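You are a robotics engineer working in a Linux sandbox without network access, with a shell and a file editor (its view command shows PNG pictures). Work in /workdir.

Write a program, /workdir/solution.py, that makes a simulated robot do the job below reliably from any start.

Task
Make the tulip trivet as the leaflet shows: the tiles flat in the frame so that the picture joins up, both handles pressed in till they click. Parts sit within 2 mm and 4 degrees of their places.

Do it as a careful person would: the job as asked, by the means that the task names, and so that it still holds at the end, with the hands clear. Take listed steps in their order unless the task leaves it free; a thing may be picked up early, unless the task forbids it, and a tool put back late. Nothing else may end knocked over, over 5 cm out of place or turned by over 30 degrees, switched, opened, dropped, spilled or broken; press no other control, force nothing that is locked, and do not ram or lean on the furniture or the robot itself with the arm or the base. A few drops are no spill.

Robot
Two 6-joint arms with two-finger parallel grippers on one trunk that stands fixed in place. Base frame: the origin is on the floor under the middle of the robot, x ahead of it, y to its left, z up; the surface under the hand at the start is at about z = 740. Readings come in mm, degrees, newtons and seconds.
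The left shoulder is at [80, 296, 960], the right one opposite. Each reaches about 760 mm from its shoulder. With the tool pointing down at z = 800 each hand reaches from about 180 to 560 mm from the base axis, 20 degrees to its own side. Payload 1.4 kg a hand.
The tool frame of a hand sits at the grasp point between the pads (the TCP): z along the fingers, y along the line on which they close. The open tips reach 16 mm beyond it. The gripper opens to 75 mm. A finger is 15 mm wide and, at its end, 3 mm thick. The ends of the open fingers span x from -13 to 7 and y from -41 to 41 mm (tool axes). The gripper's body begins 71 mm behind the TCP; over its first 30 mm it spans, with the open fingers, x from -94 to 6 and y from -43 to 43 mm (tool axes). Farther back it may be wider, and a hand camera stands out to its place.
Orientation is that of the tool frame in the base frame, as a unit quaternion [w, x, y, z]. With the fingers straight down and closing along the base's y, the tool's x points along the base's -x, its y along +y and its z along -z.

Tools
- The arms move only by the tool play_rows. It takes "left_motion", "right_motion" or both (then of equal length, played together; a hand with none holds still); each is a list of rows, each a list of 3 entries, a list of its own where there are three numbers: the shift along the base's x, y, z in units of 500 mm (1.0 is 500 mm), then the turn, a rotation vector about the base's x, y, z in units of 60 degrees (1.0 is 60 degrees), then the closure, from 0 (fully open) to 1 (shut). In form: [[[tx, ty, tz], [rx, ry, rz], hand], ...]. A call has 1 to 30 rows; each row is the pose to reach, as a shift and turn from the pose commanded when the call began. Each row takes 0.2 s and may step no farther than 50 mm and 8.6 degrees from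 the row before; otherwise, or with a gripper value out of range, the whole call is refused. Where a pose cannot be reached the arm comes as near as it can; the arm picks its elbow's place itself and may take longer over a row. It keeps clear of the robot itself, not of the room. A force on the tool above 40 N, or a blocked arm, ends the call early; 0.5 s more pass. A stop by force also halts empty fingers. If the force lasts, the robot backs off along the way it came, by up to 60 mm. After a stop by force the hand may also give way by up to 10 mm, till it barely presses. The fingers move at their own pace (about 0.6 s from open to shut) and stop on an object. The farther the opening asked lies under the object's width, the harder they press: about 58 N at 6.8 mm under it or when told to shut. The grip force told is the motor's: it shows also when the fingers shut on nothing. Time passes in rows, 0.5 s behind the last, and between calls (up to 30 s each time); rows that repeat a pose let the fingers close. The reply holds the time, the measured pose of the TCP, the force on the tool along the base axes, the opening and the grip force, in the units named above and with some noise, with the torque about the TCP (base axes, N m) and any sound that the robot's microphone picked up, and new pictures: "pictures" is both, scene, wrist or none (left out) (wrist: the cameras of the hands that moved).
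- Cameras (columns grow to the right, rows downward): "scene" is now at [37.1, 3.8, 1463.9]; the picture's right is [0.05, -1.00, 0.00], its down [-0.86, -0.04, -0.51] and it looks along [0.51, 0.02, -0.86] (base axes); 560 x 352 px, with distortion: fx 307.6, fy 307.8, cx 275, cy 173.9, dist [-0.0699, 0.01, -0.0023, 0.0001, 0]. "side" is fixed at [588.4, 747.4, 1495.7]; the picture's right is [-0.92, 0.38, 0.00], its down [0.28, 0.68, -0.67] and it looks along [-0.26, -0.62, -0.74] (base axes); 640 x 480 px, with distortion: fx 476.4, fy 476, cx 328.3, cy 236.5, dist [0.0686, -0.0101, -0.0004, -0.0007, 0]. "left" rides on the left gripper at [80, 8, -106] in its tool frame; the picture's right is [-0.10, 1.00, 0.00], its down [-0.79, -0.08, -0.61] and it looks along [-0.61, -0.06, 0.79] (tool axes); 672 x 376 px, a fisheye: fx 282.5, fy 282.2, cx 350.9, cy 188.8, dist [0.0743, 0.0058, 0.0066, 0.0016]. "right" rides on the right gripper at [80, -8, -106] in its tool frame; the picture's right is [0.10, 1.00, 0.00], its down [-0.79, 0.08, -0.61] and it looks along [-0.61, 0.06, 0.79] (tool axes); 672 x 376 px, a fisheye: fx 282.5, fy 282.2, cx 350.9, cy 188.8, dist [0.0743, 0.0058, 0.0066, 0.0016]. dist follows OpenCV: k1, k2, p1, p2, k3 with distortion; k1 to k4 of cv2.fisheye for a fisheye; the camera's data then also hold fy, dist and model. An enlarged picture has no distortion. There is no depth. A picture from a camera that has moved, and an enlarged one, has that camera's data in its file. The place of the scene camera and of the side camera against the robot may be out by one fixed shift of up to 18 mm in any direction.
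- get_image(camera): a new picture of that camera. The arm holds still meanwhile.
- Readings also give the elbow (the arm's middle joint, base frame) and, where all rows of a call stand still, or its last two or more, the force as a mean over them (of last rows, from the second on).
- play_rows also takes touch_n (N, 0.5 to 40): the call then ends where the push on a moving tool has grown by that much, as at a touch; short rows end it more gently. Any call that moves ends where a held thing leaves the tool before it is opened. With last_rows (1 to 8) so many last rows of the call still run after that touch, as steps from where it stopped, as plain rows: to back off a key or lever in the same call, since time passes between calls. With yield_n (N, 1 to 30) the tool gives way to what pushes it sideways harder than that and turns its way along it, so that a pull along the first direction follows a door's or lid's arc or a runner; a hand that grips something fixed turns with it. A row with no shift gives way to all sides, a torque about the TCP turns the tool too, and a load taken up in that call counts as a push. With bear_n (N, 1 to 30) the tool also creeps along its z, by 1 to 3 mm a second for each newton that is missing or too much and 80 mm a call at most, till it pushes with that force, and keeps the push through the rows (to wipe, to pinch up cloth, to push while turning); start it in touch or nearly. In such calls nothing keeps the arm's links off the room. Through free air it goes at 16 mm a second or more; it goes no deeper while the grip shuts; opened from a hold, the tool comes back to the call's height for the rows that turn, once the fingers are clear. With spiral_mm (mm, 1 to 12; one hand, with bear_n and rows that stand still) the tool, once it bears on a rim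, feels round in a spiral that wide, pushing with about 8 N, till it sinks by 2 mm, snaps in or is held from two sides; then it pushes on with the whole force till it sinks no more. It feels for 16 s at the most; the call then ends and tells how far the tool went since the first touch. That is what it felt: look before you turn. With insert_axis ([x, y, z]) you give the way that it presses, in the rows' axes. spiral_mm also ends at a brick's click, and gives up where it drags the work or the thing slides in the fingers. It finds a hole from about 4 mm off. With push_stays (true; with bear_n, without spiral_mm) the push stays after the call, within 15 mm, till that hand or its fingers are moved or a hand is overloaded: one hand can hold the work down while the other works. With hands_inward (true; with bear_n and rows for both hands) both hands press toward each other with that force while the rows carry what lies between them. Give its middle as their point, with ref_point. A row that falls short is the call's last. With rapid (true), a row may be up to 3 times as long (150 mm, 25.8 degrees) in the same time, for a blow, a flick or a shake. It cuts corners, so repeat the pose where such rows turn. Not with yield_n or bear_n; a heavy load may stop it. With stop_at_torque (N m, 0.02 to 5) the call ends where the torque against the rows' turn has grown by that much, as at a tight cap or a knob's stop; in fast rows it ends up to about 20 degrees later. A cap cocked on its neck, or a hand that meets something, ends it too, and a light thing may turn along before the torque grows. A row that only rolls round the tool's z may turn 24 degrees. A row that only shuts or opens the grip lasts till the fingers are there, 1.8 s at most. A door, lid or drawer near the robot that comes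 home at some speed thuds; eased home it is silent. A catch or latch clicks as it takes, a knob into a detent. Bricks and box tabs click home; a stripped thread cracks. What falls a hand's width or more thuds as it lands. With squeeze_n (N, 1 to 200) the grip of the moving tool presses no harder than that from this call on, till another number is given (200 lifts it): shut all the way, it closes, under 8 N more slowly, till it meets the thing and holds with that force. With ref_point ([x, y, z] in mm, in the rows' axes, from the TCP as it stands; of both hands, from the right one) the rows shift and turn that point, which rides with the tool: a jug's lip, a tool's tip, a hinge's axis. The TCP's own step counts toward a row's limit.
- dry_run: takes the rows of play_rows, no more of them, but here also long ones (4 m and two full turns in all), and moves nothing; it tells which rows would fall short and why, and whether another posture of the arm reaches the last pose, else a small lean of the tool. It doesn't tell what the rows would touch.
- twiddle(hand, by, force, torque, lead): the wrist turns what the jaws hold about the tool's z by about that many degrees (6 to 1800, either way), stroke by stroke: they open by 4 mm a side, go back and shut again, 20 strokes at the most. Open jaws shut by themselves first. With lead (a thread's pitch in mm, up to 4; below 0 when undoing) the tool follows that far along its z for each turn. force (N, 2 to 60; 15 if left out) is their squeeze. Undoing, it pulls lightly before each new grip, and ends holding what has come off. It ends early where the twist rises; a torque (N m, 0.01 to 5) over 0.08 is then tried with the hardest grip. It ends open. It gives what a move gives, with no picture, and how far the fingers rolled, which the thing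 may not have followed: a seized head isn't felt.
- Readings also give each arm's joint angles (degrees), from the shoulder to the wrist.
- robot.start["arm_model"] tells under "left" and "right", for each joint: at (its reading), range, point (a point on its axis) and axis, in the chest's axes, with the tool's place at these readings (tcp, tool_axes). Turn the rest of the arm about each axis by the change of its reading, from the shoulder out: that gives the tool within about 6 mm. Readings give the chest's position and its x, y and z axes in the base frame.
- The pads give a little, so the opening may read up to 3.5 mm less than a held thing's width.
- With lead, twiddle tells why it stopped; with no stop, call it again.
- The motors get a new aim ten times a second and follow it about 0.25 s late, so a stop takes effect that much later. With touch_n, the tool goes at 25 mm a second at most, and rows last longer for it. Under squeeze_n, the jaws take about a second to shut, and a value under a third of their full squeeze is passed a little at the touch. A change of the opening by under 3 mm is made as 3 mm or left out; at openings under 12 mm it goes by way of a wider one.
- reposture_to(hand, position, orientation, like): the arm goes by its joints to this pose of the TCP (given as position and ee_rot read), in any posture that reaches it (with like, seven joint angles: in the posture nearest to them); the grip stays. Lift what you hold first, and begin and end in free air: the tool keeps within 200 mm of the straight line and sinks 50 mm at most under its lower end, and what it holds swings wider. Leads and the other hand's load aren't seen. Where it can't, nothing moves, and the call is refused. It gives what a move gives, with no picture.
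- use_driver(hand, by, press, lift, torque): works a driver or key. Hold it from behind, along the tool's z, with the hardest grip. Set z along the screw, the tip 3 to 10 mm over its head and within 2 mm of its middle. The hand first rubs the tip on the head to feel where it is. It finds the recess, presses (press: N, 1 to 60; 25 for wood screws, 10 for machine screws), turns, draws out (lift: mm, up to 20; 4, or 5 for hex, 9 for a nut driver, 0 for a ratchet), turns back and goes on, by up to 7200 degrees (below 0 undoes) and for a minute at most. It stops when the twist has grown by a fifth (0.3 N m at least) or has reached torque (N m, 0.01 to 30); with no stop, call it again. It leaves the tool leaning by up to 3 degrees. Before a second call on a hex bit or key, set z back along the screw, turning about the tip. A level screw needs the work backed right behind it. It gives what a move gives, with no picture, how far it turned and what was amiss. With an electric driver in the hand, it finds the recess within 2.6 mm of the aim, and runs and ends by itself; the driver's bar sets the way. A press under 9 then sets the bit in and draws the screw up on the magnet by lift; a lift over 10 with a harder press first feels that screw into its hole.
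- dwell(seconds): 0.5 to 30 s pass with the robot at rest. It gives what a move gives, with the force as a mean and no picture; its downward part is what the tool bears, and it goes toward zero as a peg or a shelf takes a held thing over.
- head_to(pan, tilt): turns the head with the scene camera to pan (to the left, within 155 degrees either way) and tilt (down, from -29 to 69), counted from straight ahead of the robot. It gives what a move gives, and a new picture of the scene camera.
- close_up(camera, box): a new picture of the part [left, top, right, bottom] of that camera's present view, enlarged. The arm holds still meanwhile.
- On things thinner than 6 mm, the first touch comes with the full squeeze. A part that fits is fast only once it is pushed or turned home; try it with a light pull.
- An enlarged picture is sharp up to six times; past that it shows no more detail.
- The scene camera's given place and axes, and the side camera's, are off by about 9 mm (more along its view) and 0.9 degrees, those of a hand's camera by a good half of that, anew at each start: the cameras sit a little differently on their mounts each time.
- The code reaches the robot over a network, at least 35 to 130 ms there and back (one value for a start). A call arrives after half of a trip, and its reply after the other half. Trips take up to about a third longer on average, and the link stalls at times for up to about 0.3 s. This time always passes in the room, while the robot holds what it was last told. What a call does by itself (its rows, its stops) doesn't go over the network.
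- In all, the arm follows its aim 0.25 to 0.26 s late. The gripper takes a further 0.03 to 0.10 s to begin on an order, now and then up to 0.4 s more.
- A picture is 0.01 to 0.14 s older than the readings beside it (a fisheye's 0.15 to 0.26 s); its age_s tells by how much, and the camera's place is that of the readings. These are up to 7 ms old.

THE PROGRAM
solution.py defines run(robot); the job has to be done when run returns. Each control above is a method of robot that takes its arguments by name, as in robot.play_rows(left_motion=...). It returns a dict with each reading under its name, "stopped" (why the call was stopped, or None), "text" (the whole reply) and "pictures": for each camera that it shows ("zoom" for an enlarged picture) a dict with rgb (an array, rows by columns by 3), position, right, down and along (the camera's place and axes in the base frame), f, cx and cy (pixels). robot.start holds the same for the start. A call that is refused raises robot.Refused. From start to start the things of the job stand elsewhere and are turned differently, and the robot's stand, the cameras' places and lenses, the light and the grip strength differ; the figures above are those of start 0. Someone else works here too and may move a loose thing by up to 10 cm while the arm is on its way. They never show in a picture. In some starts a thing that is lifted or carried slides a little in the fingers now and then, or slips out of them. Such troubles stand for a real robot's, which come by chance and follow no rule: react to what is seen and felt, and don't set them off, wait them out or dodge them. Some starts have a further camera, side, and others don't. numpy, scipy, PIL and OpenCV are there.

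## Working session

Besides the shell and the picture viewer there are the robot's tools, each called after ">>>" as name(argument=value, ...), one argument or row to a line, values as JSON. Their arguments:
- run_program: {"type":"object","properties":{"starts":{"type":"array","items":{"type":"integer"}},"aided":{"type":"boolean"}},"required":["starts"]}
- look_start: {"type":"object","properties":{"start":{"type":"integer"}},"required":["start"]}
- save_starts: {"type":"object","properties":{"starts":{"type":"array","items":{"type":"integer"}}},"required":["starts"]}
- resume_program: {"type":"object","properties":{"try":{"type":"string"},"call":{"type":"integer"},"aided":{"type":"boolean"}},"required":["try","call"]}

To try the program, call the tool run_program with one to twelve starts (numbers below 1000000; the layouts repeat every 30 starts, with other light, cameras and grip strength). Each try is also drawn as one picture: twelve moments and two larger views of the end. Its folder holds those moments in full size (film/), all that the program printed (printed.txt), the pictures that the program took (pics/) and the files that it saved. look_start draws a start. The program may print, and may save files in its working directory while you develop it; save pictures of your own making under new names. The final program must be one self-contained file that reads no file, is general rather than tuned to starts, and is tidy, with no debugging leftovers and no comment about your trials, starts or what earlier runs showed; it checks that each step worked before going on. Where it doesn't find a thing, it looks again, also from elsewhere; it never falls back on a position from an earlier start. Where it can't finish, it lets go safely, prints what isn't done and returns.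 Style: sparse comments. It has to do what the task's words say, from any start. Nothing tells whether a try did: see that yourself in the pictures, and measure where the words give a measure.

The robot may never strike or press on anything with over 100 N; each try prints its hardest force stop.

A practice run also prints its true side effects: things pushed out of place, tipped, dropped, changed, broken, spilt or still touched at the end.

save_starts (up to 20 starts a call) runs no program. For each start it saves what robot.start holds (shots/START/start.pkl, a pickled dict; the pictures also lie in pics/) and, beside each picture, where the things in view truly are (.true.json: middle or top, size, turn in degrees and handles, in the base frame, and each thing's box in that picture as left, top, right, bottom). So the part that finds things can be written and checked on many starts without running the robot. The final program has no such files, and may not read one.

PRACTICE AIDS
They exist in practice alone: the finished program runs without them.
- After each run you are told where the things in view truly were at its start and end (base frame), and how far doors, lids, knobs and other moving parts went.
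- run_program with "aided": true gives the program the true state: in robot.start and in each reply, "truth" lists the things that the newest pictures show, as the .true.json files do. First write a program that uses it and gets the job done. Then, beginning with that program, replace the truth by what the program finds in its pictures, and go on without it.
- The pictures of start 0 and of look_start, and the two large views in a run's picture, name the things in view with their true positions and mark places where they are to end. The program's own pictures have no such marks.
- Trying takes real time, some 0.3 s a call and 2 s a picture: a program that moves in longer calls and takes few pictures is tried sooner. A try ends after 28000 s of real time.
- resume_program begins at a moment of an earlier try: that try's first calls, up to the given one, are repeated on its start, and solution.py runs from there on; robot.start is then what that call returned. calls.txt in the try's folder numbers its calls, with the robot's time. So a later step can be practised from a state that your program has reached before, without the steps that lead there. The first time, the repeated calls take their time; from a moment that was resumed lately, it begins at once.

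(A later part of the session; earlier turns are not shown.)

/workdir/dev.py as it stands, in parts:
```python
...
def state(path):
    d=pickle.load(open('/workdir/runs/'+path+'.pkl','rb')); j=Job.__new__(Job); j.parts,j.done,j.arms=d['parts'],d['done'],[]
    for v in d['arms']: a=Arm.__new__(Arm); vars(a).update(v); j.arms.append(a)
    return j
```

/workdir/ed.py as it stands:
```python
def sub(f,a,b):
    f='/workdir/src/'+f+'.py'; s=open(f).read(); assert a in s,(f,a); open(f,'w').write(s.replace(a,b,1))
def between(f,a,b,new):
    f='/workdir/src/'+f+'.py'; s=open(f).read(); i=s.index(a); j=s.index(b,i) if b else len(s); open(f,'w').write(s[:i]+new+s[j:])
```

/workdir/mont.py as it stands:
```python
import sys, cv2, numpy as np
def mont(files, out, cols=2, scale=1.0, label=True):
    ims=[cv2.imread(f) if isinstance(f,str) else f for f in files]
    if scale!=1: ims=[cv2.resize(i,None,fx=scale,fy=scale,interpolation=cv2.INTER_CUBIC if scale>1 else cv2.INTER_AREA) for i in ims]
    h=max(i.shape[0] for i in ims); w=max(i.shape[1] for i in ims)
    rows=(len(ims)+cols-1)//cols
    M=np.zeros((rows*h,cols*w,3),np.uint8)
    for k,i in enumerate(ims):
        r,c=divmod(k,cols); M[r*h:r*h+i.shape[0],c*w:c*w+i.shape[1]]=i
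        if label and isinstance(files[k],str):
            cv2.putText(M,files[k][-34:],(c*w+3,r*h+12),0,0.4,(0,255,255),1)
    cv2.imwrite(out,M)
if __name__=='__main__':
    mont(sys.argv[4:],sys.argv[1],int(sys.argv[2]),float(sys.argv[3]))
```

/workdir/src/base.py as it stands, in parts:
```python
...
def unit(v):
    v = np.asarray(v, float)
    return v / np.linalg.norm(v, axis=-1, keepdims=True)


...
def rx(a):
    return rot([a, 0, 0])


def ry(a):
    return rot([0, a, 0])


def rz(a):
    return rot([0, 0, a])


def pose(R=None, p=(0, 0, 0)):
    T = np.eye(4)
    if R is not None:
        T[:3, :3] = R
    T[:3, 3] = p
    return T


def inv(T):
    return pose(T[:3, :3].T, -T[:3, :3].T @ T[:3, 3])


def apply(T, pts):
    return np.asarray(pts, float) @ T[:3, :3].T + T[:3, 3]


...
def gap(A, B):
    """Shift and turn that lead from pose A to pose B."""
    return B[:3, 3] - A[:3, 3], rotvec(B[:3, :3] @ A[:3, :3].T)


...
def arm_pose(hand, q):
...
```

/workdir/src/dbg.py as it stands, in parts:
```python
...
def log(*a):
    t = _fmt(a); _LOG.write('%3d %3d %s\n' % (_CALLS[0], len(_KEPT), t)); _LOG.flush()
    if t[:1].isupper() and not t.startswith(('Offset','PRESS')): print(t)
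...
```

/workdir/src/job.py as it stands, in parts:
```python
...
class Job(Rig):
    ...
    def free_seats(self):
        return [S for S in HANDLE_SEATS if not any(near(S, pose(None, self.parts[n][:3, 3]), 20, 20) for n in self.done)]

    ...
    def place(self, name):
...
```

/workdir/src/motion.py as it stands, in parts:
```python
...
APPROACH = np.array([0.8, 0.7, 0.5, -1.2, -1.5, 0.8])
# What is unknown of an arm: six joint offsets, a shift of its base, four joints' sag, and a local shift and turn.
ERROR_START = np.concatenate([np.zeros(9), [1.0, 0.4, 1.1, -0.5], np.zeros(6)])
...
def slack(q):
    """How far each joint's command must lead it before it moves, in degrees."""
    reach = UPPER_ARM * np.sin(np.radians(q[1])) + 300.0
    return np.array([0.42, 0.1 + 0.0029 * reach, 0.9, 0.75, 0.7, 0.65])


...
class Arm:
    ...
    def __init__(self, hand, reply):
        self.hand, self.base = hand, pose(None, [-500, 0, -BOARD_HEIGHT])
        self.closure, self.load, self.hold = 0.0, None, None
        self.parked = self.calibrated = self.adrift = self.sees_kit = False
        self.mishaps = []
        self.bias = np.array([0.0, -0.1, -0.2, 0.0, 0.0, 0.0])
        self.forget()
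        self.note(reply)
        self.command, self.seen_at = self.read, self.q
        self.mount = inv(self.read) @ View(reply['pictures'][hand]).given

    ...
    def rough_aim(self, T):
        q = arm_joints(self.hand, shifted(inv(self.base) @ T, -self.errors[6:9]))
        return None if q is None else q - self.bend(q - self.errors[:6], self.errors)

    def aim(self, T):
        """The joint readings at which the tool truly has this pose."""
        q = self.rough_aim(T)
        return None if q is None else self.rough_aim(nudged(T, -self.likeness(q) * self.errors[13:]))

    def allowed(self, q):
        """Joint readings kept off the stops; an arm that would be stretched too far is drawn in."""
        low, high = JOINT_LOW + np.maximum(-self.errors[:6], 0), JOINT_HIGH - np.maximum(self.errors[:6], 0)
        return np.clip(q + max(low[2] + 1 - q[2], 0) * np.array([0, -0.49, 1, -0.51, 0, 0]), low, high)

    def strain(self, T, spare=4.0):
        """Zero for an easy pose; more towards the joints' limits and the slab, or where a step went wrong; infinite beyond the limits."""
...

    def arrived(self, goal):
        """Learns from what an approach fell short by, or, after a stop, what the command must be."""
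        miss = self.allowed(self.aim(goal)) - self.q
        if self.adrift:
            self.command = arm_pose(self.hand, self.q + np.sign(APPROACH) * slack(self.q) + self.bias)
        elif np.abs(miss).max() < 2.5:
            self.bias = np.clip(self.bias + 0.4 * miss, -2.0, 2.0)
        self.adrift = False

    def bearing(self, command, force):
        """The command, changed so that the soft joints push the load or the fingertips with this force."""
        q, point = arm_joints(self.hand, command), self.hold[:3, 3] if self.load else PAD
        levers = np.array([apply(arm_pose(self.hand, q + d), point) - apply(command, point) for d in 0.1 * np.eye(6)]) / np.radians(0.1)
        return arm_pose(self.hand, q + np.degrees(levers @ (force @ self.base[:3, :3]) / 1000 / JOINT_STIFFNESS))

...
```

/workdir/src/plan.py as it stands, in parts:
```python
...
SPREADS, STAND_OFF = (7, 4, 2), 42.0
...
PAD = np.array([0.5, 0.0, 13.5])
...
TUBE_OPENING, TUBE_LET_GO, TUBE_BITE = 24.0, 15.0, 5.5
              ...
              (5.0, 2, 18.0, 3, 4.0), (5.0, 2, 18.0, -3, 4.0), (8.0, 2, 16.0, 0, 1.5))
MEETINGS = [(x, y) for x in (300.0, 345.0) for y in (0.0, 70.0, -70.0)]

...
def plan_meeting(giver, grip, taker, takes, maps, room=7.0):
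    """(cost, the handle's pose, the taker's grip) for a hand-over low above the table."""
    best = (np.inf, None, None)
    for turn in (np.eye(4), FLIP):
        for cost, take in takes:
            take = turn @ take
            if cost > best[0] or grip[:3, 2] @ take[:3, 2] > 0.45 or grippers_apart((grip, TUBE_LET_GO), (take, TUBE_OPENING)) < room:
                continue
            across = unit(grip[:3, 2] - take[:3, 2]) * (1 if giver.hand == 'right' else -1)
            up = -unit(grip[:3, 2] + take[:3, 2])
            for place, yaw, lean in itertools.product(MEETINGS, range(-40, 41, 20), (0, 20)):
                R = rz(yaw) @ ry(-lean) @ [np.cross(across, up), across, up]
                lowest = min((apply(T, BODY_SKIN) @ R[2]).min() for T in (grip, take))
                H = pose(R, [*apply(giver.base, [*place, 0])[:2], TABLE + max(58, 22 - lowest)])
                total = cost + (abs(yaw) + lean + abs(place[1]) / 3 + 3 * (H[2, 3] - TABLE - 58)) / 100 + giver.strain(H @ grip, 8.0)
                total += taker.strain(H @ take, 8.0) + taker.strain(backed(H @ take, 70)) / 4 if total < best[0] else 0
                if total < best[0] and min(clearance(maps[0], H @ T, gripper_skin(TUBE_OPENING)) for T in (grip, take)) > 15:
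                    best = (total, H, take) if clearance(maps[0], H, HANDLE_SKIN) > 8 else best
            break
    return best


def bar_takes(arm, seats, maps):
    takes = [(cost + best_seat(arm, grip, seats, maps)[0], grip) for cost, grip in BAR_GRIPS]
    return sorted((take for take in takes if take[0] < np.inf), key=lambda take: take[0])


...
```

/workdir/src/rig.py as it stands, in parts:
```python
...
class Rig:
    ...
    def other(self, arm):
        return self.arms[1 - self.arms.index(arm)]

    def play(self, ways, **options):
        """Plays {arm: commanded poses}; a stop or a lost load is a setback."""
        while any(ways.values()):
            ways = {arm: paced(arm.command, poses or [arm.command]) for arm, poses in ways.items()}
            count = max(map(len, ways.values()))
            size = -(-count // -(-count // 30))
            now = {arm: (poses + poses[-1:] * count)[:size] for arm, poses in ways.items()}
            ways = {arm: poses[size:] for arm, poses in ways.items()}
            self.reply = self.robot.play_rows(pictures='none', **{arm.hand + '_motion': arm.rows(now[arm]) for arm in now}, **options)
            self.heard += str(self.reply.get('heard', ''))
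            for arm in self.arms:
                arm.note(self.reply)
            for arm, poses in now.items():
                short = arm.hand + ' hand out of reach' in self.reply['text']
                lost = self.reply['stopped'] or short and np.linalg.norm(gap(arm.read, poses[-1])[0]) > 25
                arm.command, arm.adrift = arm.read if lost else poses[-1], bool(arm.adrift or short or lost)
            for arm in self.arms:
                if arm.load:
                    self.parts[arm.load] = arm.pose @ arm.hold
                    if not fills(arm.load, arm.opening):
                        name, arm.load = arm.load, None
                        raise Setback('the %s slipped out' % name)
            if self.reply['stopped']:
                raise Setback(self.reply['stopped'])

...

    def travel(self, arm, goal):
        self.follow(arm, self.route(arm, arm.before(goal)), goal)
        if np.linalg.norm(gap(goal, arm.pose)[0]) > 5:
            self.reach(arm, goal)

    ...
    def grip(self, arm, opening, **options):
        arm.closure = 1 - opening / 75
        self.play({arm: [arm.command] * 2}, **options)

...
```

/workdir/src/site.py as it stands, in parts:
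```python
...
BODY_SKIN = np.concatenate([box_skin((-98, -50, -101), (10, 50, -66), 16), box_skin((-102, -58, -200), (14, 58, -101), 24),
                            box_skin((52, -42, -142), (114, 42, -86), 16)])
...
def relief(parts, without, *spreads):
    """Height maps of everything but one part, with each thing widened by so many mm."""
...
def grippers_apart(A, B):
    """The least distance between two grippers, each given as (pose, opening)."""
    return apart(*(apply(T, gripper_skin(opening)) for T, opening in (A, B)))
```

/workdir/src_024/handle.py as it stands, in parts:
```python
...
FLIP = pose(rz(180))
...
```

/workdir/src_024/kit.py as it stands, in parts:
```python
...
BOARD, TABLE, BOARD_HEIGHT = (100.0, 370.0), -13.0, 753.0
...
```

```bash
cd /workdir; grep -B22 'fingers do not get round' runs/026_start3/log.txt | grep -v '  kit ' | cut -c1-170; cat src/handle.py
```

```text
386 194   go left [2.97 0.20 0.40] [-0.77 1.52 -0.15] [-0.02 0.42 -2.00 1.90 -0.14 0.80] False
388 196   spot 1 second handle 0.72 False [0.04 -1.08 -0.62] [-1.87 1.45 -1.02]
388 196   at grip [2.13 -1.98 1.12] [1.24 0.05 0.86]
389 196   go left [4.1 0.77 0.88] [-0.49 1.50 -0.13] [-0.02 0.42 -2.00 1.90 -0.14 0.80] False
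390 196   go left [3.0 0.47 1.58] [-0.58 1.47 -0.46] [-0.02 0.42 -2.00 1.90 -0.14 0.80] False
391 196   go left [3.5 0.55 1.20] [-0.68 1.32 -0.15] [-0.02 0.42 -2.00 1.90 -0.14 0.80] False
393 198   spot 1 second handle 0.75 False [-0.25 -1.53 -0.59] [-1.45 -0.23 0.42]
393 198   at grip [4.2 1.22 1.96] [0.82 1.41 -0.50]
394 198   go left [2.84 0.86 1.13] [-0.72 1.53 -0.18] [-0.02 0.42 -2.00 1.90 -0.14 0.80] False
395 198   go left [3.7 0.77 1.43] [-0.61 1.53 0.08] [-0.02 0.42 -2.00 1.90 -0.14 0.80] False
396 198   go left [3.2 0.56 0.83] [-0.72 1.42 -0.48] [-0.02 0.42 -2.00 1.90 -0.14 0.80] False
398 200   spot 1 second handle 0.71 False [1.29 -0.36 1.30] [0.43 -1.37 0.43]
398 200   at grip [2.54 1.07 0.32] [-1.16 2.79 -0.95]
399 200   go left [2.90 0.43 1.20] [-0.69 1.57 -0.26] [-0.02 0.42 -2.00 1.90 -0.14 0.80] False
400 200   go left [2.60 0.84 0.80] [-0.69 1.63 -0.10] [-0.02 0.42 -2.00 1.90 -0.14 0.80] False
401 200   go left [2.31 0.43 0.21] [-0.87 1.60 -0.18] [-0.02 0.42 -2.00 1.90 -0.14 0.80] False
403 202   spot 1 second handle 0.78 False [-1.19 0.99 -1.28] [-0.55 1.36 -1.23]
403 202   at grip [3.2 -1.71 0.56] [-0.36 0.27 0.93]
403 202 setback: the fingers do not get round the second handle
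--
415 204   go left [3.7 0.23 1.10] [-0.78 1.13 -0.23] [-0.02 0.42 -2.00 1.90 -0.14 0.80] False
417 206   spot 1 second handle 0.83 False [-0.16 0.15 -0.00] [2.28 -0.27 -0.03]
417 206   at grip [3.8 0.53 1.80] [-3.1 1.38 -0.16]
418 206   go left [3.3 0.80 1.43] [-0.57 1.33 -0.24] [-0.02 0.42 -2.00 1.90 -0.14 0.80] False
419 206   go left [3.2 0.70 1.13] [-0.57 1.48 -0.29] [-0.02 0.42 -2.00 1.90 -0.14 0.80] False
420 206   go left [2.83 0.59 0.73] [-0.83 1.63 -0.08] [-0.02 0.42 -2.00 1.90 -0.14 0.80] False
422 208   spot 1 second handle 0.76 False [0.12 -0.49 -0.43] [-3.1 -0.01 0.06]
422 208   at grip [2.64 -0.09 0.89] [2.27 1.62 -0.17]
423 208   go left [2.56 0.86 0.10] [-0.74 1.58 -0.15] [-0.02 0.42 -2.00 1.90 -0.14 0.80] False
424 208   go left [3.3 0.56 0.89] [-0.64 1.48 -0.20] [-0.02 0.42 -2.00 1.90 -0.14 0.80] False
425 208   go left [1.76 0.87 -0.40] [-0.71 1.76 -0.13] [-0.02 0.42 -2.00 1.90 -0.14 0.80] False
427 210   spot 1 second handle 0.78 False [-0.38 0.25 0.49] [5.6 -0.33 0.31]
427 210   at grip [2.25 2.47 -0.05] [-6.3 2.08 -0.33]
428 210   go left [3.7 0.28 1.48] [-0.78 1.36 -0.13] [-0.02 0.42 -2.00 1.90 -0.14 0.80] False
429 210   go left [2.98 0.39 0.98] [-0.78 1.36 -0.13] [-0.02 0.42 -2.00 1.90 -0.14 0.80] False
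430 210   go left [2.68 0.30 1.18] [-0.62 1.52 -0.18] [-0.02 0.42 -2.00 1.90 -0.14 0.80] False
432 212   spot 1 second handle 0.79 False [1.20 0.30 -0.16] [-3.6 1.93 -3.5]
432 212   at grip [0.90 -3.4 -0.11] [2.99 -0.40 3.3]
432 212 setback: the fingers do not get round the second handle


# ---------------------------------------------------------------- seeing handles
# Handle axes: origin in the middle of the bar, x along it, z away from the pins.

HANDLES = ('first handle', 'second handle')
TUBE, BEND, COLLAR, COLLAR_Z, PIN, PIN_Z = 3.55, 12.0, 7.0, -28.0, 2.3, -37.5
HANDLE_MIDDLE = np.array([0.0, 0.0, -17.0])
COLLARS = np.array([[HOLE_X, 0, COLLAR_Z], [-HOLE_X, 0, COLLAR_Z]])
PIN_TIPS = np.array([[HOLE_X, 0, PIN_Z], [-HOLE_X, 0, PIN_Z]])
HANDLE_SEATS = [pose(None, [0, y, FRAME_TOP - COLLAR_Z]) for y in (HOLE_Y, -HOLE_Y)]
FLIP = pose(rz(180))


def ring(count):
    a = np.arange(count) * 2 * np.pi / count
    return np.stack([np.cos(a), np.sin(a), 0 * a], 1)


def handle_spine():
    """Points along the middle of the tube and the pins, their tangents and radii."""
    a = np.radians(np.arange(5, 90, 10))
    half = [([x, 0, 0], [1, 0, 0], TUBE) for x in np.arange(1.0, HOLE_X - BEND, 2.0)]
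    half += [([HOLE_X - BEND + BEND * s, 0, BEND * (c - 1)], [c, 0, -s], TUBE) for s, c in zip(np.sin(a), np.cos(a))]
    half += [([HOLE_X, 0, z], [0, 0, -1], TUBE) for z in np.arange(-BEND - 1, COLLAR_Z + 3.5, -2.0)]
    half += [([HOLE_X, 0, z], [0, 0, -1], PIN) for z in np.linspace(COLLAR_Z - 1, PIN_Z + PIN, 5)]
    c, t, r = (np.array(v, float) for v in zip(*half))
    return np.concatenate([c, c * [-1, 1, 1]]), np.concatenate([t, t * [-1, 1, 1]]), np.tile(r, 2)


SPINE, SPINE_DIR, SPINE_RADIUS = handle_spine()
RIMS, RIM_DIR = (COLLARS[:, None] + COLLAR * ring(20)).reshape(-1, 3), np.tile(np.cross(UP, ring(20)), (2, 1))


def handle_outline(eye):
    """Points, tangents and outward directions of the handle's silhouette."""
    across, off_rim = unit(np.cross(SPINE_DIR, SPINE - eye)), unit(np.cross(RIM_DIR, RIMS - eye))
    pts = [SPINE + across * SPINE_RADIUS[:, None], SPINE - across * SPINE_RADIUS[:, None], RIMS, RIMS]
    outs = [across, -across, off_rim, -off_rim]
    for ball in PIN_TIPS + PIN * UP:
        side = unit(np.cross(UP, ball - eye))
        outs.append(unit(unit(np.cross(side, ball - eye)) + np.outer([-0.8, -0.25, 0.25, 0.8], side)))
        pts.append(ball + PIN * outs[-1])
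    pts, outs = np.concatenate(pts), np.concatenate(outs)
    rays = unit(pts + 0.3 * outs - eye)
    spine = SPINE - eye
    clear = ((spine ** 2).sum(1) - (rays @ spine.T) ** 2 > SPINE_RADIUS ** 2).all(1)
    for c in COLLARS:
        for rise in (0.0, 1.0, 2.0, 3.0):
            hit = eye + rays * (c[2] + rise - eye[2]) / (rays[:, 2:] + 1e-9)
            clear &= np.linalg.norm((hit - c)[:, :2], axis=1) > COLLAR - 0.65 * rise
        x, y, z = (eye + rays * (rays @ (c - eye))[:, None] - c).T
        clear &= (np.abs(z - 1.5) > 1.5) | (np.hypot(x, y) > COLLAR - 0.65 * z)
    return pts[clear], unit(np.cross(outs, rays))[clear], outs[clear]


def brassiness(rgb):
    r, g, b = np.moveaxis(np.log(rgb + 6.0), -1, 0)
    return 0.3 * r + 0.7 * g - b - 1.5 * np.maximum(g - r + 0.1, 0)


def off_brass(rgb):
    tint = -np.diff(cv2.GaussianBlur(brassiness(rgb), (7, 1), 1.0), axis=1)
    return tint if rgb.shape[1] > 22 else np.sqrt(np.maximum(tint, 0) * changing(rgb))


def edge_on(view, T):
    return abs(unit(view.T[:3, 3] - T[:3, 3]) @ T[:3, 1]) < 0.3


def fit_handle(views, T, reaches=(4.0, 2.5, 1.5, 1.0, 0.7), sure=(10.0, 20.0)):
    """Refines a handle's pose on its outlines (reaches in mm); gives the pose, the share and the length found.

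    Seen only edge-on, its height and the slope of its bar hardly show; they stay as they are.
    """
    frozen = all(edge_on(view, T) for view in views)
    prior = (T, stiffness_of(*sure) + frozen * stiffness_of((99, 99, 0.03), (99, 0.03, 99), T[:3, :3]))
    for reach in reaches:
        terms, close = [], []
        for view in views:
            eye = apply(inv(T), view.T[:3, 3])
            pts, dirs, outs = handle_outline(eye)
            at = apply(T, pts)
            sunk = (pts[:, 2] < COLLAR_Z - 0.5) & (at[:, 2] < FIXED_HEIGHTS[cells(at)] + 0.5) & (T[2, 2] > 0.9)
            seen = view.sees(view.project(at)) & ~sunk
            if seen.sum() >= 20:
                scale = view.f[0] / np.linalg.norm(eye - HANDLE_MIDDLE)
                uv, nor, strength = find_edges(view, T, pts[seen], dirs[seen], outs[seen], max(1.5, reach * scale), off_brass, 0.5 * scale)
                terms.append((view, pts[seen], uv, nor / scale, np.clip(strength / 0.04 - 0.3, 0, 1)))
                close.append(np.full(seen.sum(), max(0.55, 0.7 / scale)))
        if not terms:
            return prior[0], 0.0, 0.0
        T, misfit, _ = settle(T, terms, max(0.3, reach / 3), prior, HANDLE_MIDDLE, 3)
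    found = np.concatenate([term[4] for term in terms]) * (np.abs(misfit) < np.concatenate(close))
    return T, float(found.mean()), float(2 * found.sum())


def brass_map(rgb, seen, step):
    """How likely each cell of a top view is to be thin and brass, from -1 to 1."""
    brass = brassiness(cv2.GaussianBlur(rgb, (0, 0), 0.7))
    brass = np.where(seen, brass, np.median(brass[seen])).astype(np.float32)
    brass = cv2.morphologyEx(brass, cv2.MORPH_TOPHAT, np.ones((int(10 / step) * 2 + 1,) * 2, np.uint8))
    return (np.clip(brass / 0.2 - 1.2, -1, 1) * seen).astype(np.float32)


def handle_pattern(R, sight, step, half):
    spine = (SPINE - HANDLE_MIDDLE) @ R.T
    at = (spine[:, :2] - spine[:, 2:] * sight[:2] / sight[2]) / step + half
    pattern = np.zeros((2 * half + 1,) * 2, np.float32)
    for (i, j), r in zip(at, SPINE_RADIUS):
        cv2.circle(pattern, (int(j * 4), int(i * 4)), int(r / step * 4), 1.0, -1, cv2.LINE_8, 2)
    return pattern - 0.2 * (cv2.dilate(pattern, np.ones((5, 5), np.uint8)) - pattern)


LIES = [rx(97), rx(70), rx(125), ry(20) @ rx(95), ry(-20) @ rx(95), np.eye(3)]


def best_handle(view, starts):
    return max((fit_handle([view], T, sure=((15.0, 15.0, 4.0), 20.0)) for T in starts), key=lambda f: f[1] * f[2])


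def look_alikes(view, T):
    """Poses with nearly the same outline: tipped a little, or mirrored in depth."""
    middle = apply(T, HANDLE_MIDDLE)
    sight = unit(middle - view.T[:3, 3])
    turns = [T[:3, :3] @ rot(w) for w in ((0, 0, 0), (18, 0, 0), (-18, 0, 0), (0, 0, 12), (0, 0, -12))]
    turns.append((np.eye(3) - 2 * np.outer(sight, sight)) @ T[:3, :3] @ np.diag([1, -1, 1]))
    return [pose(R, middle - R @ HANDLE_MIDDLE) for R in turns]


def identify_handle(view, point, radius, count=7):
    """(share of the outline found, pose) of the handle near a point, whichever way it lies."""
    step, half = 1.5, 34
    xs = np.arange(-half - int(radius / step), half + int(radius / step) + 1) * step
    rgb, seen = top_view(view, pose(None, point), xs, xs)
    if seen.mean() < 0.2:
        return 0.0, None
    brass, rough = brass_map(rgb, seen, step), []
    for lie in LIES:
        tries = []
        for yaw in range(0, 360, 10):
            R = rz(yaw) @ lie
            match = cv2.matchTemplate(brass, handle_pattern(R, point - view.T[:3, 3], step, half), cv2.TM_CCORR)
            _, score, _, (j, i) = cv2.minMaxLoc(match)
            rise = 24.0 - point[2] if lie is LIES[-1] else 0.0
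            sight = point - view.T[:3, 3]
            tries.append((score, pose(R, point + [xs[i + half], xs[j + half], 0] + sight * rise / sight[2] - R @ HANDLE_MIDDLE)))
        rough += sorted(tries, key=lambda t: -t[0])[:2]
    rough.sort(key=lambda t: -t[0])
    if rough[0][0] < 40:
        return 0.0, None
    best = best_handle(view, [T for _, T in rough[:count]])
    for _ in range(2):
        T, before = best[0], best[1] * best[2]
        best = max(best, best_handle(view, look_alikes(view, T)), key=lambda f: f[1] * f[2])
        if best[1] * best[2] < 1.1 * before:
            break
    return best[1], best[0]


def middle_of(name, T):
    return apply(T, HANDLE_MIDDLE if name in HANDLES else [0, 0, -TILE_THICK / 2])


def sight_gap(view, a, b):
    """How far apart two points are across the line of sight."""
    return np.linalg.norm(np.cross(unit(a - view.T[:3, 3]), b - a))


def find_handles(views, known, count):
    """Poses of up to so many handles that the views show, other than those among the known parts."""
    z, step, half = 5.0, 2.5, 19
    image, have, xs, ys = table_map(views, z, step)
    brass = brass_map(image, have, step)
    x, y = np.meshgrid(xs, ys, indexing='ij')
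    for name, T in known.items():
        if name in TILES and (name == TILES[0] or T[2, 3] < FRAME_TOP):
            brass[np.hypot(x - T[0, 3], y - T[1, 3]) < 26] = -0.5
    brass = np.pad(brass, half)
    score = np.max([cv2.matchTemplate(brass, handle_pattern(rz(yaw) @ lie, np.array([1, 0, -1.6]), step, half), cv2.TM_CCORR)
                    for yaw in range(0, 360, 15) for lie in (LIES[0], LIES[-1])], 0)
    taken, found = [T for name, T in known.items() if name in HANDLES], []
    for i, j in peaks(score + 20, 7, 21):
        point = np.array([xs[i], ys[j], z])
        share, T = identify_handle(best_view(views, point), point, 18)
        if share > 0.45 and all(sight_gap(views[0], apply(T, HANDLE_MIDDLE), apply(M, HANDLE_MIDDLE)) > 22 for M in taken):
            found.append((share, T))
            taken.append(T)
        if sum(share > 0.7 for share, _ in found) >= count:
            break
    return sorted((T for _, T in sorted(found, key=lambda f: -f[0])[:count]), key=lambda T: abs(abs(T[1, 3]) - HOLE_Y) + abs(T[0, 3]))
```

```bash
cd /workdir; grep '  go left\|reply\|setback\|^... ... plan.*left' runs/026_start3/log.txt | cut -c1-150 | awk '$1>230 && $1<392' | head -70
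```

```text
256 131 plan one-leaf left 4.84 67.00 lean 8.93 [8.0 -0.00 -3.6] True
259 131   go left [1.06 -1.03 0.09] [-1.05 0.52 -0.50] [-0.04 -0.48 -0.23 -0.19 -0.35 0.15] False
260 133 plan one-leaf left 3.46 67.00 lean 9.48 [0.00 0.00 -3.6] True
261 133   go left [-1.14 0.10 -2.64] [-0.44 0.58 -0.44] [-0.17 -0.68 0.20 -0.46 0.15 0.45] False
263 135   go left [0.33 0.71 0.66] [-0.60 0.39 -0.11] [-0.24 -0.81 0.22 -0.52 0.42 0.67] False
267 137   go left [0.62 1.55 0.36] [-0.33 0.04 -0.10] [-0.37 -0.85 0.38 -0.70 0.71 0.83] False
269 139   go left [-1.00 2.11 -1.33] [0.18 0.14 -0.25] [-0.49 -0.71 0.17 -0.57 0.82 0.99] False
332 167   go left [1.17 -0.36 -1.26] [0.74 -1.00 0.71] [-0.52 -0.69 -0.02 -0.52 0.82 1.13] False
354 179   go left [-4.6 1.27 -5.5] [0.61 0.11 -0.38] [-0.39 -0.42 -0.41 0.17 0.36 0.72] False
355 179   go left [-1.62 -1.16 -3.4] [0.01 -0.47 -0.22] [-0.39 -0.42 -0.41 0.17 0.36 0.72] False
363 184   go left [-2.61 -0.07 -2.86] [0.30 -0.07 -0.31] [-0.27 -0.15 -1.25 0.88 0.24 0.71] False
364 184   go left [1.18 -1.62 2.10] [-0.17 -0.76 -0.24] [-0.16 0.03 -1.84 1.26 0.13 0.75] False
365 184   go left [0.49 -1.42 2.11] [-0.09 -0.52 -0.01] [-0.10 0.22 -2.00 1.57 0.02 0.81] False
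366 184   go left [-2.41 1.81 -4.2] [0.47 0.41 0.05] [-0.03 0.36 -2.00 1.69 -0.09 0.77] False
367 184   go left [-0.41 0.69 -0.58] [0.04 0.05 -0.11] [-0.01 0.36 -2.00 1.81 -0.15 0.74] False
378 192   reply play_rows heard: snap
382 192 plan second handle left 8.39 24.00 lean 35.00 [32.0 -0.95 -16.0] False
383 192   go left [1.70 1.18 1.00] [-0.64 1.84 -0.17] [-0.02 0.42 -2.00 1.90 -0.14 0.80] False
385 194 plan second handle left 6.64 24.00 lean 35.00 [32.0 -0.88 -16.1] False
386 194   go left [2.97 0.20 0.40] [-0.77 1.52 -0.15] [-0.02 0.42 -2.00 1.90 -0.14 0.80] False
389 196   go left [4.1 0.77 0.88] [-0.49 1.50 -0.13] [-0.02 0.42 -2.00 1.90 -0.14 0.80] False
390 196   go left [3.0 0.47 1.58] [-0.58 1.47 -0.46] [-0.02 0.42 -2.00 1.90 -0.14 0.80] False
391 196   go left [3.5 0.55 1.20] [-0.68 1.32 -0.15] [-0.02 0.42 -2.00 1.90 -0.14 0.80] False
```

```bash
cd /workdir; ls runs/026_start16/*.pkl; cat > t_ho.py <<'E'
exec(open('dev.py').read())
for s in (502,526):
    j=state('026_start16/state%d'%s)
    arm=next(a for a in j.arms if a.load); other=j.other(arm); name=arm.load
    maps=relief(j.parts,name,*SPREADS); grip=inv(arm.hold)
    print(grip, apply(grip,PAD))
    takes=bar_takes(other,j.free_seats(),maps)
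    for c,t in takes:
        print(round(c,2), apply(t,PAD), t[:3,2], [(round(grip[:3,2]@(turn@t)[:3,2],2), round(grippers_apart((grip,TUBE_LET_GO),(turn@t,TUBE_OPENING)),1)) for turn in (np.eye(4),FLIP)])
    print(plan_meeting(arm,grip,other,takes,maps,5.0)[0])
E
python3 t_ho.py
```

```text
runs/026_start16/kept.pkl
runs/026_start16/state107.pkl
runs/026_start16/state200.pkl
runs/026_start16/state231.pkl
runs/026_start16/state254.pkl
runs/026_start16/state27.pkl
runs/026_start16/state278.pkl
runs/026_start16/state294.pkl
runs/026_start16/state332.pkl
runs/026_start16/state473.pkl
runs/026_start16/state502.pkl
runs/026_start16/state526.pkl
runs/026_start16/state82.pkl
[[  0.76  -0.61  -0.24 -22.79]
 [ -0.09   0.27  -0.96  12.88]
 [  0.65   0.75   0.15  -7.6 ]
 [  0.     0.     0.     1.  ]] [-25.69  -0.09  -5.22]
0.25 [ 0.09  0.   -3.04] [ 0.26  0.   -0.97] [(np.float64(-0.21), np.float64(7.1)), (np.float64(-0.08), np.float64(9.7))]
0.97 [-1.86  0.   -4.6 ] [ 0.  0. -1.] [(np.float64(-0.15), np.float64(4.6)), (np.float64(-0.15), np.float64(8.5))]
0.98 [ 6.09  0.   -3.04] [ 0.26  0.   -0.97] [(np.float64(-0.21), np.float64(11.3)), (np.float64(-0.08), np.float64(6.0))]
0.98 [-5.91  0.   -3.04] [ 0.26  0.   -0.97] [(np.float64(-0.21), np.float64(2.6)), (np.float64(-0.08), np.float64(14.3))]
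1.0 [ 1.98  0.   -1.75] [ 0.5   0.   -0.87] [(np.float64(-0.25), np.float64(9.3)), (np.float64(-0.01), np.float64(10.1))]
1.5 [-7.86  0.   -4.6 ] [ 0.  0. -1.] [(np.float64(-0.15), np.float64(2.5)), (np.float64(-0.15), np.float64(13.2))]
1.74 [ 7.98  0.   -1.75] [ 0.5   0.   -0.87] [(np.float64(-0.25), np.float64(13.4)), (np.float64(-0.01), np.float64(6.3))]
1.74 [-4.02  0.   -1.75] [ 0.5   0.   -0.87] [(np.float64(-0.25), np.float64(4.5)), (np.float64(-0.01), np.float64(14.4))]
1.94 [ 4.14  0.   -4.6 ] [ 0.  0. -1.] [(np.float64(-0.15), np.float64(9.3)), (np.float64(-0.15), np.float64(4.4))]
2.29 [10.09  0.   -3.04] [ 0.26  0.   -0.97] [(np.float64(-0.21), np.float64(14.1)), (np.float64(-0.08), np.float64(3.9))]
2.29 [-9.91  0.   -3.04] [ 0.26  0.   -0.97] [(np.float64(-0.21), np.float64(3.0)), (np.float64(-0.08), np.float64(17.1))]
2.68 [-11.86   0.    -4.6 ] [ 0.  0. -1.] [(np.float64(-0.15), np.float64(2.5)), (np.float64(-0.15), np.float64(15.8))]
3.04 [11.98  0.   -1.75] [ 0.5   0.   -0.87] [(np.float64(-0.25), np.float64(16.7)), (np.float64(-0.01), np.float64(4.3))]
3.04 [-8.02  0.   -1.75] [ 0.5   0.   -0.87] [(np.float64(-0.25), np.float64(2.5)), (np.float64(-0.01), np.float64(17.6))]
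3.48 [ 8.14  0.   -4.6 ] [ 0.  0. -1.] [(np.float64(-0.15), np.float64(12.1)), (np.float64(-0.15), np.float64(2.0))]
4.25 [14.09  0.   -3.04] [ 0.26  0.   -0.97] [(np.float64(-0.21), np.float64(17.4)), (np.float64(-0.08), np.float64(1.2))]
4.25 [-13.91   0.    -3.04] [ 0.26  0.   -0.97] [(np.float64(-0.21), np.float64(1.1)), (np.float64(-0.08), np.float64(20.2))]
4.52 [-15.86   0.    -4.6 ] [ 0.  0. -1.] [(np.float64(-0.15), np.float64(0.9)), (np.float64(-0.15), np.float64(18.9))]
5.0 [15.98  0.   -1.75] [ 0.5   0.   -0.87] [(np.float64(-0.25), np.float64(20.1)), (np.float64(-0.01), np.float64(1.6))]
5.0 [-12.02   0.    -1.75] [ 0.5   0.   -0.87] [(np.float64(-0.25), np.float64(1.4)), (np.float64(-0.01), np.float64(20.3))]
5.75 [12.14  0.   -4.6 ] [ 0.  0. -1.] [(np.float64(-0.15), np.float64(15.1)), (np.float64(-0.15), np.float64(1.4))]
inf
[[  0.75  -0.6   -0.29 -22.27]
 [ -0.15   0.28  -0.95  12.6 ]
 [  0.65   0.75   0.12  -6.91]
 [  0.     0.     0.     1.  ]] [-25.85  -0.27  -4.96]
0.25 [ 0.09  0.   -3.04] [ 0.26  0.   -0.97] [(np.float64(-0.19), np.float64(6.0)), (np.float64(-0.04), np.float64(8.6))]
0.97 [-1.86  0.   -4.6 ] [ 0.  0. -1.] [(np.float64(-0.12), np.float64(3.9)), (np.float64(-0.12), np.float64(7.2))]
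0.98 [ 6.09  0.   -3.04] [ 0.26  0.   -0.97] [(np.float64(-0.19), np.float64(10.0)), (np.float64(-0.04), np.float64(5.2))]
0.98 [-5.91  0.   -3.04] [ 0.26  0.   -0.97] [(np.float64(-0.19), np.float64(2.0)), (np.float64(-0.04), np.float64(12.9))]
1.0 [ 1.98  0.   -1.75] [ 0.5   0.   -0.87] [(np.float64(-0.25), np.float64(8.3)), (np.float64(0.04), np.float64(9.1))]
1.5 [-7.86  0.   -4.6 ] [ 0.  0. -1.] [(np.float64(-0.12), np.float64(2.1)), (np.float64(-0.12), np.float64(12.0))]
1.74 [ 7.98  0.   -1.75] [ 0.5   0.   -0.87] [(np.float64(-0.25), np.float64(12.2)), (np.float64(0.04), np.float64(5.5))]
1.74 [-4.02  0.   -1.75] [ 0.5   0.   -0.87] [(np.float64(-0.25), np.float64(3.8)), (np.float64(0.04), np.float64(13.0))]
1.94 [ 4.14  0.   -4.6 ] [ 0.  0. -1.] [(np.float64(-0.12), np.float64(8.4)), (np.float64(-0.12), np.float64(3.1))]
2.29 [10.09  0.   -3.04] [ 0.26  0.   -0.97] [(np.float64(-0.19), np.float64(12.9)), (np.float64(-0.04), np.float64(2.6))]
2.29 [-9.91  0.   -3.04] [ 0.26  0.   -0.97] [(np.float64(-0.19), np.float64(2.6)), (np.float64(-0.04), np.float64(15.9))]
2.68 [-11.86   0.    -4.6 ] [ 0.  0. -1.] [(np.float64(-0.12), np.float64(2.1)), (np.float64(-0.12), np.float64(14.6))]
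3.04 [11.98  0.   -1.75] [ 0.5   0.   -0.87] [(np.float64(-0.25), np.float64(15.5)), (np.float64(0.04), np.float64(3.5))]
3.04 [-8.02  0.   -1.75] [ 0.5   0.   -0.87] [(np.float64(-0.25), np.float64(2.2)), (np.float64(0.04), np.float64(16.2))]
3.48 [ 8.14  0.   -4.6 ] [ 0.  0. -1.] [(np.float64(-0.12), np.float64(10.8)), (np.float64(-0.12), np.float64(1.0))]
4.25 [14.09  0.   -3.04] [ 0.26  0.   -0.97] [(np.float64(-0.19), np.float64(16.3)), (np.float64(-0.04), np.float64(1.2))]
4.25 [-13.91   0.    -3.04] [ 0.26  0.   -0.97] [(np.float64(-0.19), np.float64(1.6)), (np.float64(-0.04), np.float64(18.9))]
4.52 [-15.86   0.    -4.6 ] [ 0.  0. -1.] [(np.float64(-0.12), np.float64(1.4)), (np.float64(-0.12), np.float64(17.6))]
5.0 [15.98  0.   -1.75] [ 0.5   0.   -0.87] [(np.float64(-0.25), np.float64(18.6)), (np.float64(0.04), np.float64(1.4))]
5.0 [-12.02   0.    -1.75] [ 0.5   0.   -0.87] [(np.float64(-0.25), np.float64(1.3)), (np.float64(0.04), np.float64(19.0))]
5.75 [12.14  0.   -4.6 ] [ 0.  0. -1.] [(np.float64(-0.12), np.float64(13.9)), (np.float64(-0.12), np.float64(1.4))]
inf
```

```bash
cd /workdir; cat > t_ho.py <<'E'
exec(open('dev.py').read())
for s in (502,):
    j=state('026_start16/state%d'%s)
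    giver=next(a for a in j.arms if a.load); taker=j.other(giver); name=giver.load
    maps=relief(j.parts,name,*SPREADS); grip=inv(giver.hold)
    takes=bar_takes(taker,j.free_seats(),maps)
    print(giver.hand, giver.errors[:6], taker.errors[:6])
    for turn in (np.eye(4),FLIP):
        take=turn@takes[0][1]
        across = unit(grip[:3, 2] - take[:3, 2]) * (1 if giver.hand == 'right' else -1)
        up = -unit(grip[:3, 2] + take[:3, 2])
        for yaw,lean,roll in itertools.product((-40,0,40),(-20,0,20,40),(0,)):
            R = rz(yaw) @ ry(-lean) @ rx(roll) @ [np.cross(across, up), across, up]
            lowest = min((apply(T, BODY_SKIN) @ R[2]).min() for T in (grip, take))
            H = pose(R, [*apply(giver.base, [320,0, 0])[:2], TABLE + max(58, 22 - lowest)])
            f=lambda q: None if q is None else q.round()
            print(yaw,lean,roll,f(giver.rough_aim(H@grip)),f(taker.rough_aim(H@take)),round(giver.strain(H@grip,8),1),round(taker.strain(H@take,8),1))
E
python3 t_ho.py
```

```text
right [ 0.35 -0.43  0.22 -3.95 -0.9   1.11] [-0.17 -0.25 -0.14  4.07  0.35  0.71]
-40 -20 0 [  27.   34.  151.  -48.   31. -117.] [ -33.   42.   97.   64.  -49. -178.] inf inf
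-40 0 0 [  33.   30.  154.  -50.   14. -107.] [ -32.   34.  117.   34.  -51. -181.] inf inf
-40 20 0 [ 42.  25. 157. -51.  -5. -96.] [-31.  30. 134.   3. -54. 178.] inf inf
-40 40 0 [ 51.  21. 158. -52. -24. -85.] [-30.  32. 147. -32. -57. 178.] inf inf
0 -20 0 [ 23.  45. 110.  20.  54. -65.] [ -37.   18.  140.   -9.  -49. -109.] 0.0 inf
0 0 0 [ 25.  38. 123.  -4.  46. -63.] [ -43.   19.  153.  -36.  -35. -112.] 0.0 inf
0 20 0 [ 27.  31. 136. -25.  37. -59.] [ -50.   27.  161.  -63.  -20. -119.] inf inf
0 40 0 [ 31.  25. 148. -46.  28. -53.] [ -56.   40.  165.  -90.   -6. -129.] inf inf
40 -20 0 [ 30.  80.  39.  96.  48. -13.] [-55.  14. 156. -47.  -8. -60.] inf inf
40 0 0 [ 29.  62.  70.  65.  51. -10.] [-65.  21. 154. -49.  12. -69.] 0.0 inf
40 20 0 [28. 48. 93. 38. 55. -8.] [-73.  29. 150. -49.  30. -79.] 0.0 inf
40 40 0 [ 27.  37. 113.  10.  59.  -8.] [-78.  35. 147. -51.  46. -91.] 0.0 inf
-40 -20 0 [  31.   35.  155.  -50.   28. -148.] [-33.  62.  68.  72. -46.   7.] inf 0.6
-40 0 0 [  37.   32.  157.  -51.   11. -138.] [-33.  48.  92.  44. -47.   5.] inf 0.0
-40 20 0 [  44.   30.  159.  -55.   -8. -128.] [-32.  37. 112.  15. -50.   5.] inf 0.0
-40 40 0 [  52.   31.  160.  -61.  -27. -117.] [-31.  31. 130. -17. -53.   5.] inf 0.4
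0 -20 0 [ 22.  44. 115.  20.  51. -90.] [-29.  35. 121.   7. -50.  59.] 0.0 0.0
0 0 0 [ 24.  37. 128.  -4.  43. -90.] [-32.  28. 134. -16. -39.  58.] 0.3 inf
0 20 0 [ 26.  33. 140. -28.  35. -86.] [-36.  23. 147. -38. -27.  54.] inf inf
0 40 0 [ 29.  33. 150. -54.  27. -81.] [-42.  25. 157. -63. -15.  47.] inf inf
40 -20 0 [ 28.  74.  53.  89.  43. -41.] [-37.  24. 156. -50. -23. 112.] inf inf
40 0 0 [ 27.  60.  76.  61.  47. -38.] [-46.  20. 157. -48.  -3. 103.] 0.0 inf
40 20 0 [ 26.  49.  96.  34.  51. -36.] [-55.  19. 157. -48.  17.  94.] 0.0 inf
40 40 0 [ 25.  42. 114.   5.  57. -36.] [-65.  22. 155. -51.  37.  84.] 0.1 inf
```

```bash
cd /workdir; cp -r src src_026; cat ed.py; cat > /tmp/p1.py <<'E'
from ed import *
# both arms lose their command at a stop; the bias starts afresh when the command is re-synced
sub('rig','''            for arm, poses in now.items():
                short = arm.hand + ' hand out of reach' in self.reply['text']
                lost = self.reply['stopped'] or short and np.linalg.norm(gap(arm.read, poses[-1])[0]) > 25
                arm.command, arm.adrift = arm.read if lost else poses[-1], bool(arm.adrift or short or lost)
''','''                last, short = now.get(arm, [arm.command])[-1], arm.hand + ' hand out of reach' in self.reply['text']
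                lost = self.reply['stopped'] or short and np.linalg.norm(gap(arm.read, last)[0]) > 25
                arm.command, arm.adrift = arm.read if lost else last, bool(arm.adrift or short or lost)
''')
sub('rig','''    def travel(self, arm, goal):
''','''    def travel(self, arm, goal):
        arm.adrift |= np.abs(arm.bias).max() > 1.4
''')
sub('motion','''        self.bias = np.array([0.0, -0.1, -0.2, 0.0, 0.0, 0.0])
''','''        self.bias = BIAS
''')
sub('motion','''# What is unknown of an arm''','''BIAS = np.array([0.0, -0.2, -0.3, 0.0, 0.0, 0.0])
# What is unknown of an arm''')
between('motion','''    def arrived(self, goal):''','''    def bearing(''','''    def arrived(self, goal):
        """Learns from what an approach fell short by, or, after a stop, what the command must be."""
        if self.adrift:
            self.command, self.bias = arm_pose(self.hand, self.q + np.sign(APPROACH) * slack(self.q) + BIAS), BIAS
        else:
            self.bias = np.clip(self.bias + 0.4 * np.clip(self.allowed(self.aim(goal)) - self.q, -1.5, 1.5), -2.0, 2.0)
        self.adrift = False

''')
# hand-over
sub('plan','MEETINGS = [(x, y) for x in (300.0, 345.0) for y in (0.0, 70.0, -70.0)]','MEETINGS = [(x, y) for x in (300.0, 345.0, 385.0) for y in (0.0, 70.0, -70.0)]')
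sub('plan','range(-40, 41, 20), (0, 20)):','range(-40, 41, 20), (0, 20, -20)):')
sub('plan','(abs(yaw) + lean + abs(place[1]) / 3','(abs(yaw) + abs(lean) + abs(place[1]) / 3')
E
python3 /tmp/p1.py; sed -n '/def play/,/def follow/p' src/rig.py; sed -n '/def arrived/,/def bearing/p' src/motion.py; python3 - <<'E'
import glob,re,numpy as np
B=[]
for f in sorted(glob.glob('/workdir/runs/02[3-6]_*/log.txt')):
    for l in open(f):
        if 'stopped in row' in l or 'out of reach' in l: break
        if '  go ' in l:
            m=re.findall(r'\[([^\]]*)\]',l)
            if len(m)==3: B.append([float(v) for v in m[2].split()])
B=np.array(B); print(len(B)); print(np.percentile(B,[1,10,50,90,99],axis=0).round(2))
E
```

```text
def sub(f,a,b):
    f='/workdir/src/'+f+'.py'; s=open(f).read(); assert a in s,(f,a); open(f,'w').write(s.replace(a,b,1))
def between(f,a,b,new):
    f='/workdir/src/'+f+'.py'; s=open(f).read(); i=s.index(a); j=s.index(b,i) if b else len(s); open(f,'w').write(s[:i]+new+s[j:])
    def play(self, ways, **options):
        """Plays {arm: commanded poses}; a stop or a lost load is a setback."""
        while any(ways.values()):
            ways = {arm: paced(arm.command, poses or [arm.command]) for arm, poses in ways.items()}
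            count = max(map(len, ways.values()))
            size = -(-count // -(-count // 30))
            now = {arm: (poses + poses[-1:] * count)[:size] for arm, poses in ways.items()}
            ways = {arm: poses[size:] for arm, poses in ways.items()}
            self.reply = self.robot.play_rows(pictures='none', **{arm.hand + '_motion': arm.rows(now[arm]) for arm in now}, **options)
            self.heard += str(self.reply.get('heard', ''))
            for arm in self.arms:
                arm.note(self.reply)
                last, short = now.get(arm, [arm.command])[-1], arm.hand + ' hand out of reach' in self.reply['text']
                lost = self.reply['stopped'] or short and np.linalg.norm(gap(arm.read, last)[0]) > 25
                arm.command, arm.adrift = arm.read if lost else last, bool(arm.adrift or short or lost)
            for arm in self.arms:
                if arm.load:
                    self.parts[arm.load] = arm.pose @ arm.hold
                    if not fills(arm.load, arm.opening):
                        name, arm.load = arm.load, None
                        raise Setback('the %s slipped out' % name)
            if self.reply['stopped']:
                raise Setback(self.reply['stopped'])

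    def follow(self, arm, way, goal=None):
    def arrived(self, goal):
        """Learns from what an approach fell short by, or, after a stop, what the command must be."""
        if self.adrift:
            self.command, self.bias = arm_pose(self.hand, self.q + np.sign(APPROACH) * slack(self.q) + BIAS), BIAS
        else:
            self.bias = np.clip(self.bias + 0.4 * np.clip(self.allowed(self.aim(goal)) - self.q, -1.5, 1.5), -2.0, 2.0)
        self.adrift = False

    def bearing(self, command, force):
1848
[[-0.16 -0.68 -1.04 -0.47 -0.41 -0.34]
 [-0.09 -0.54 -0.63 -0.28 -0.23 -0.21]
 [ 0.01 -0.33 -0.33  0.01 -0.02 -0.06]
 [ 0.09 -0.14 -0.12  0.24  0.13  0.09]
 [ 0.16  0.    0.08  0.47  0.29  0.24]]
```

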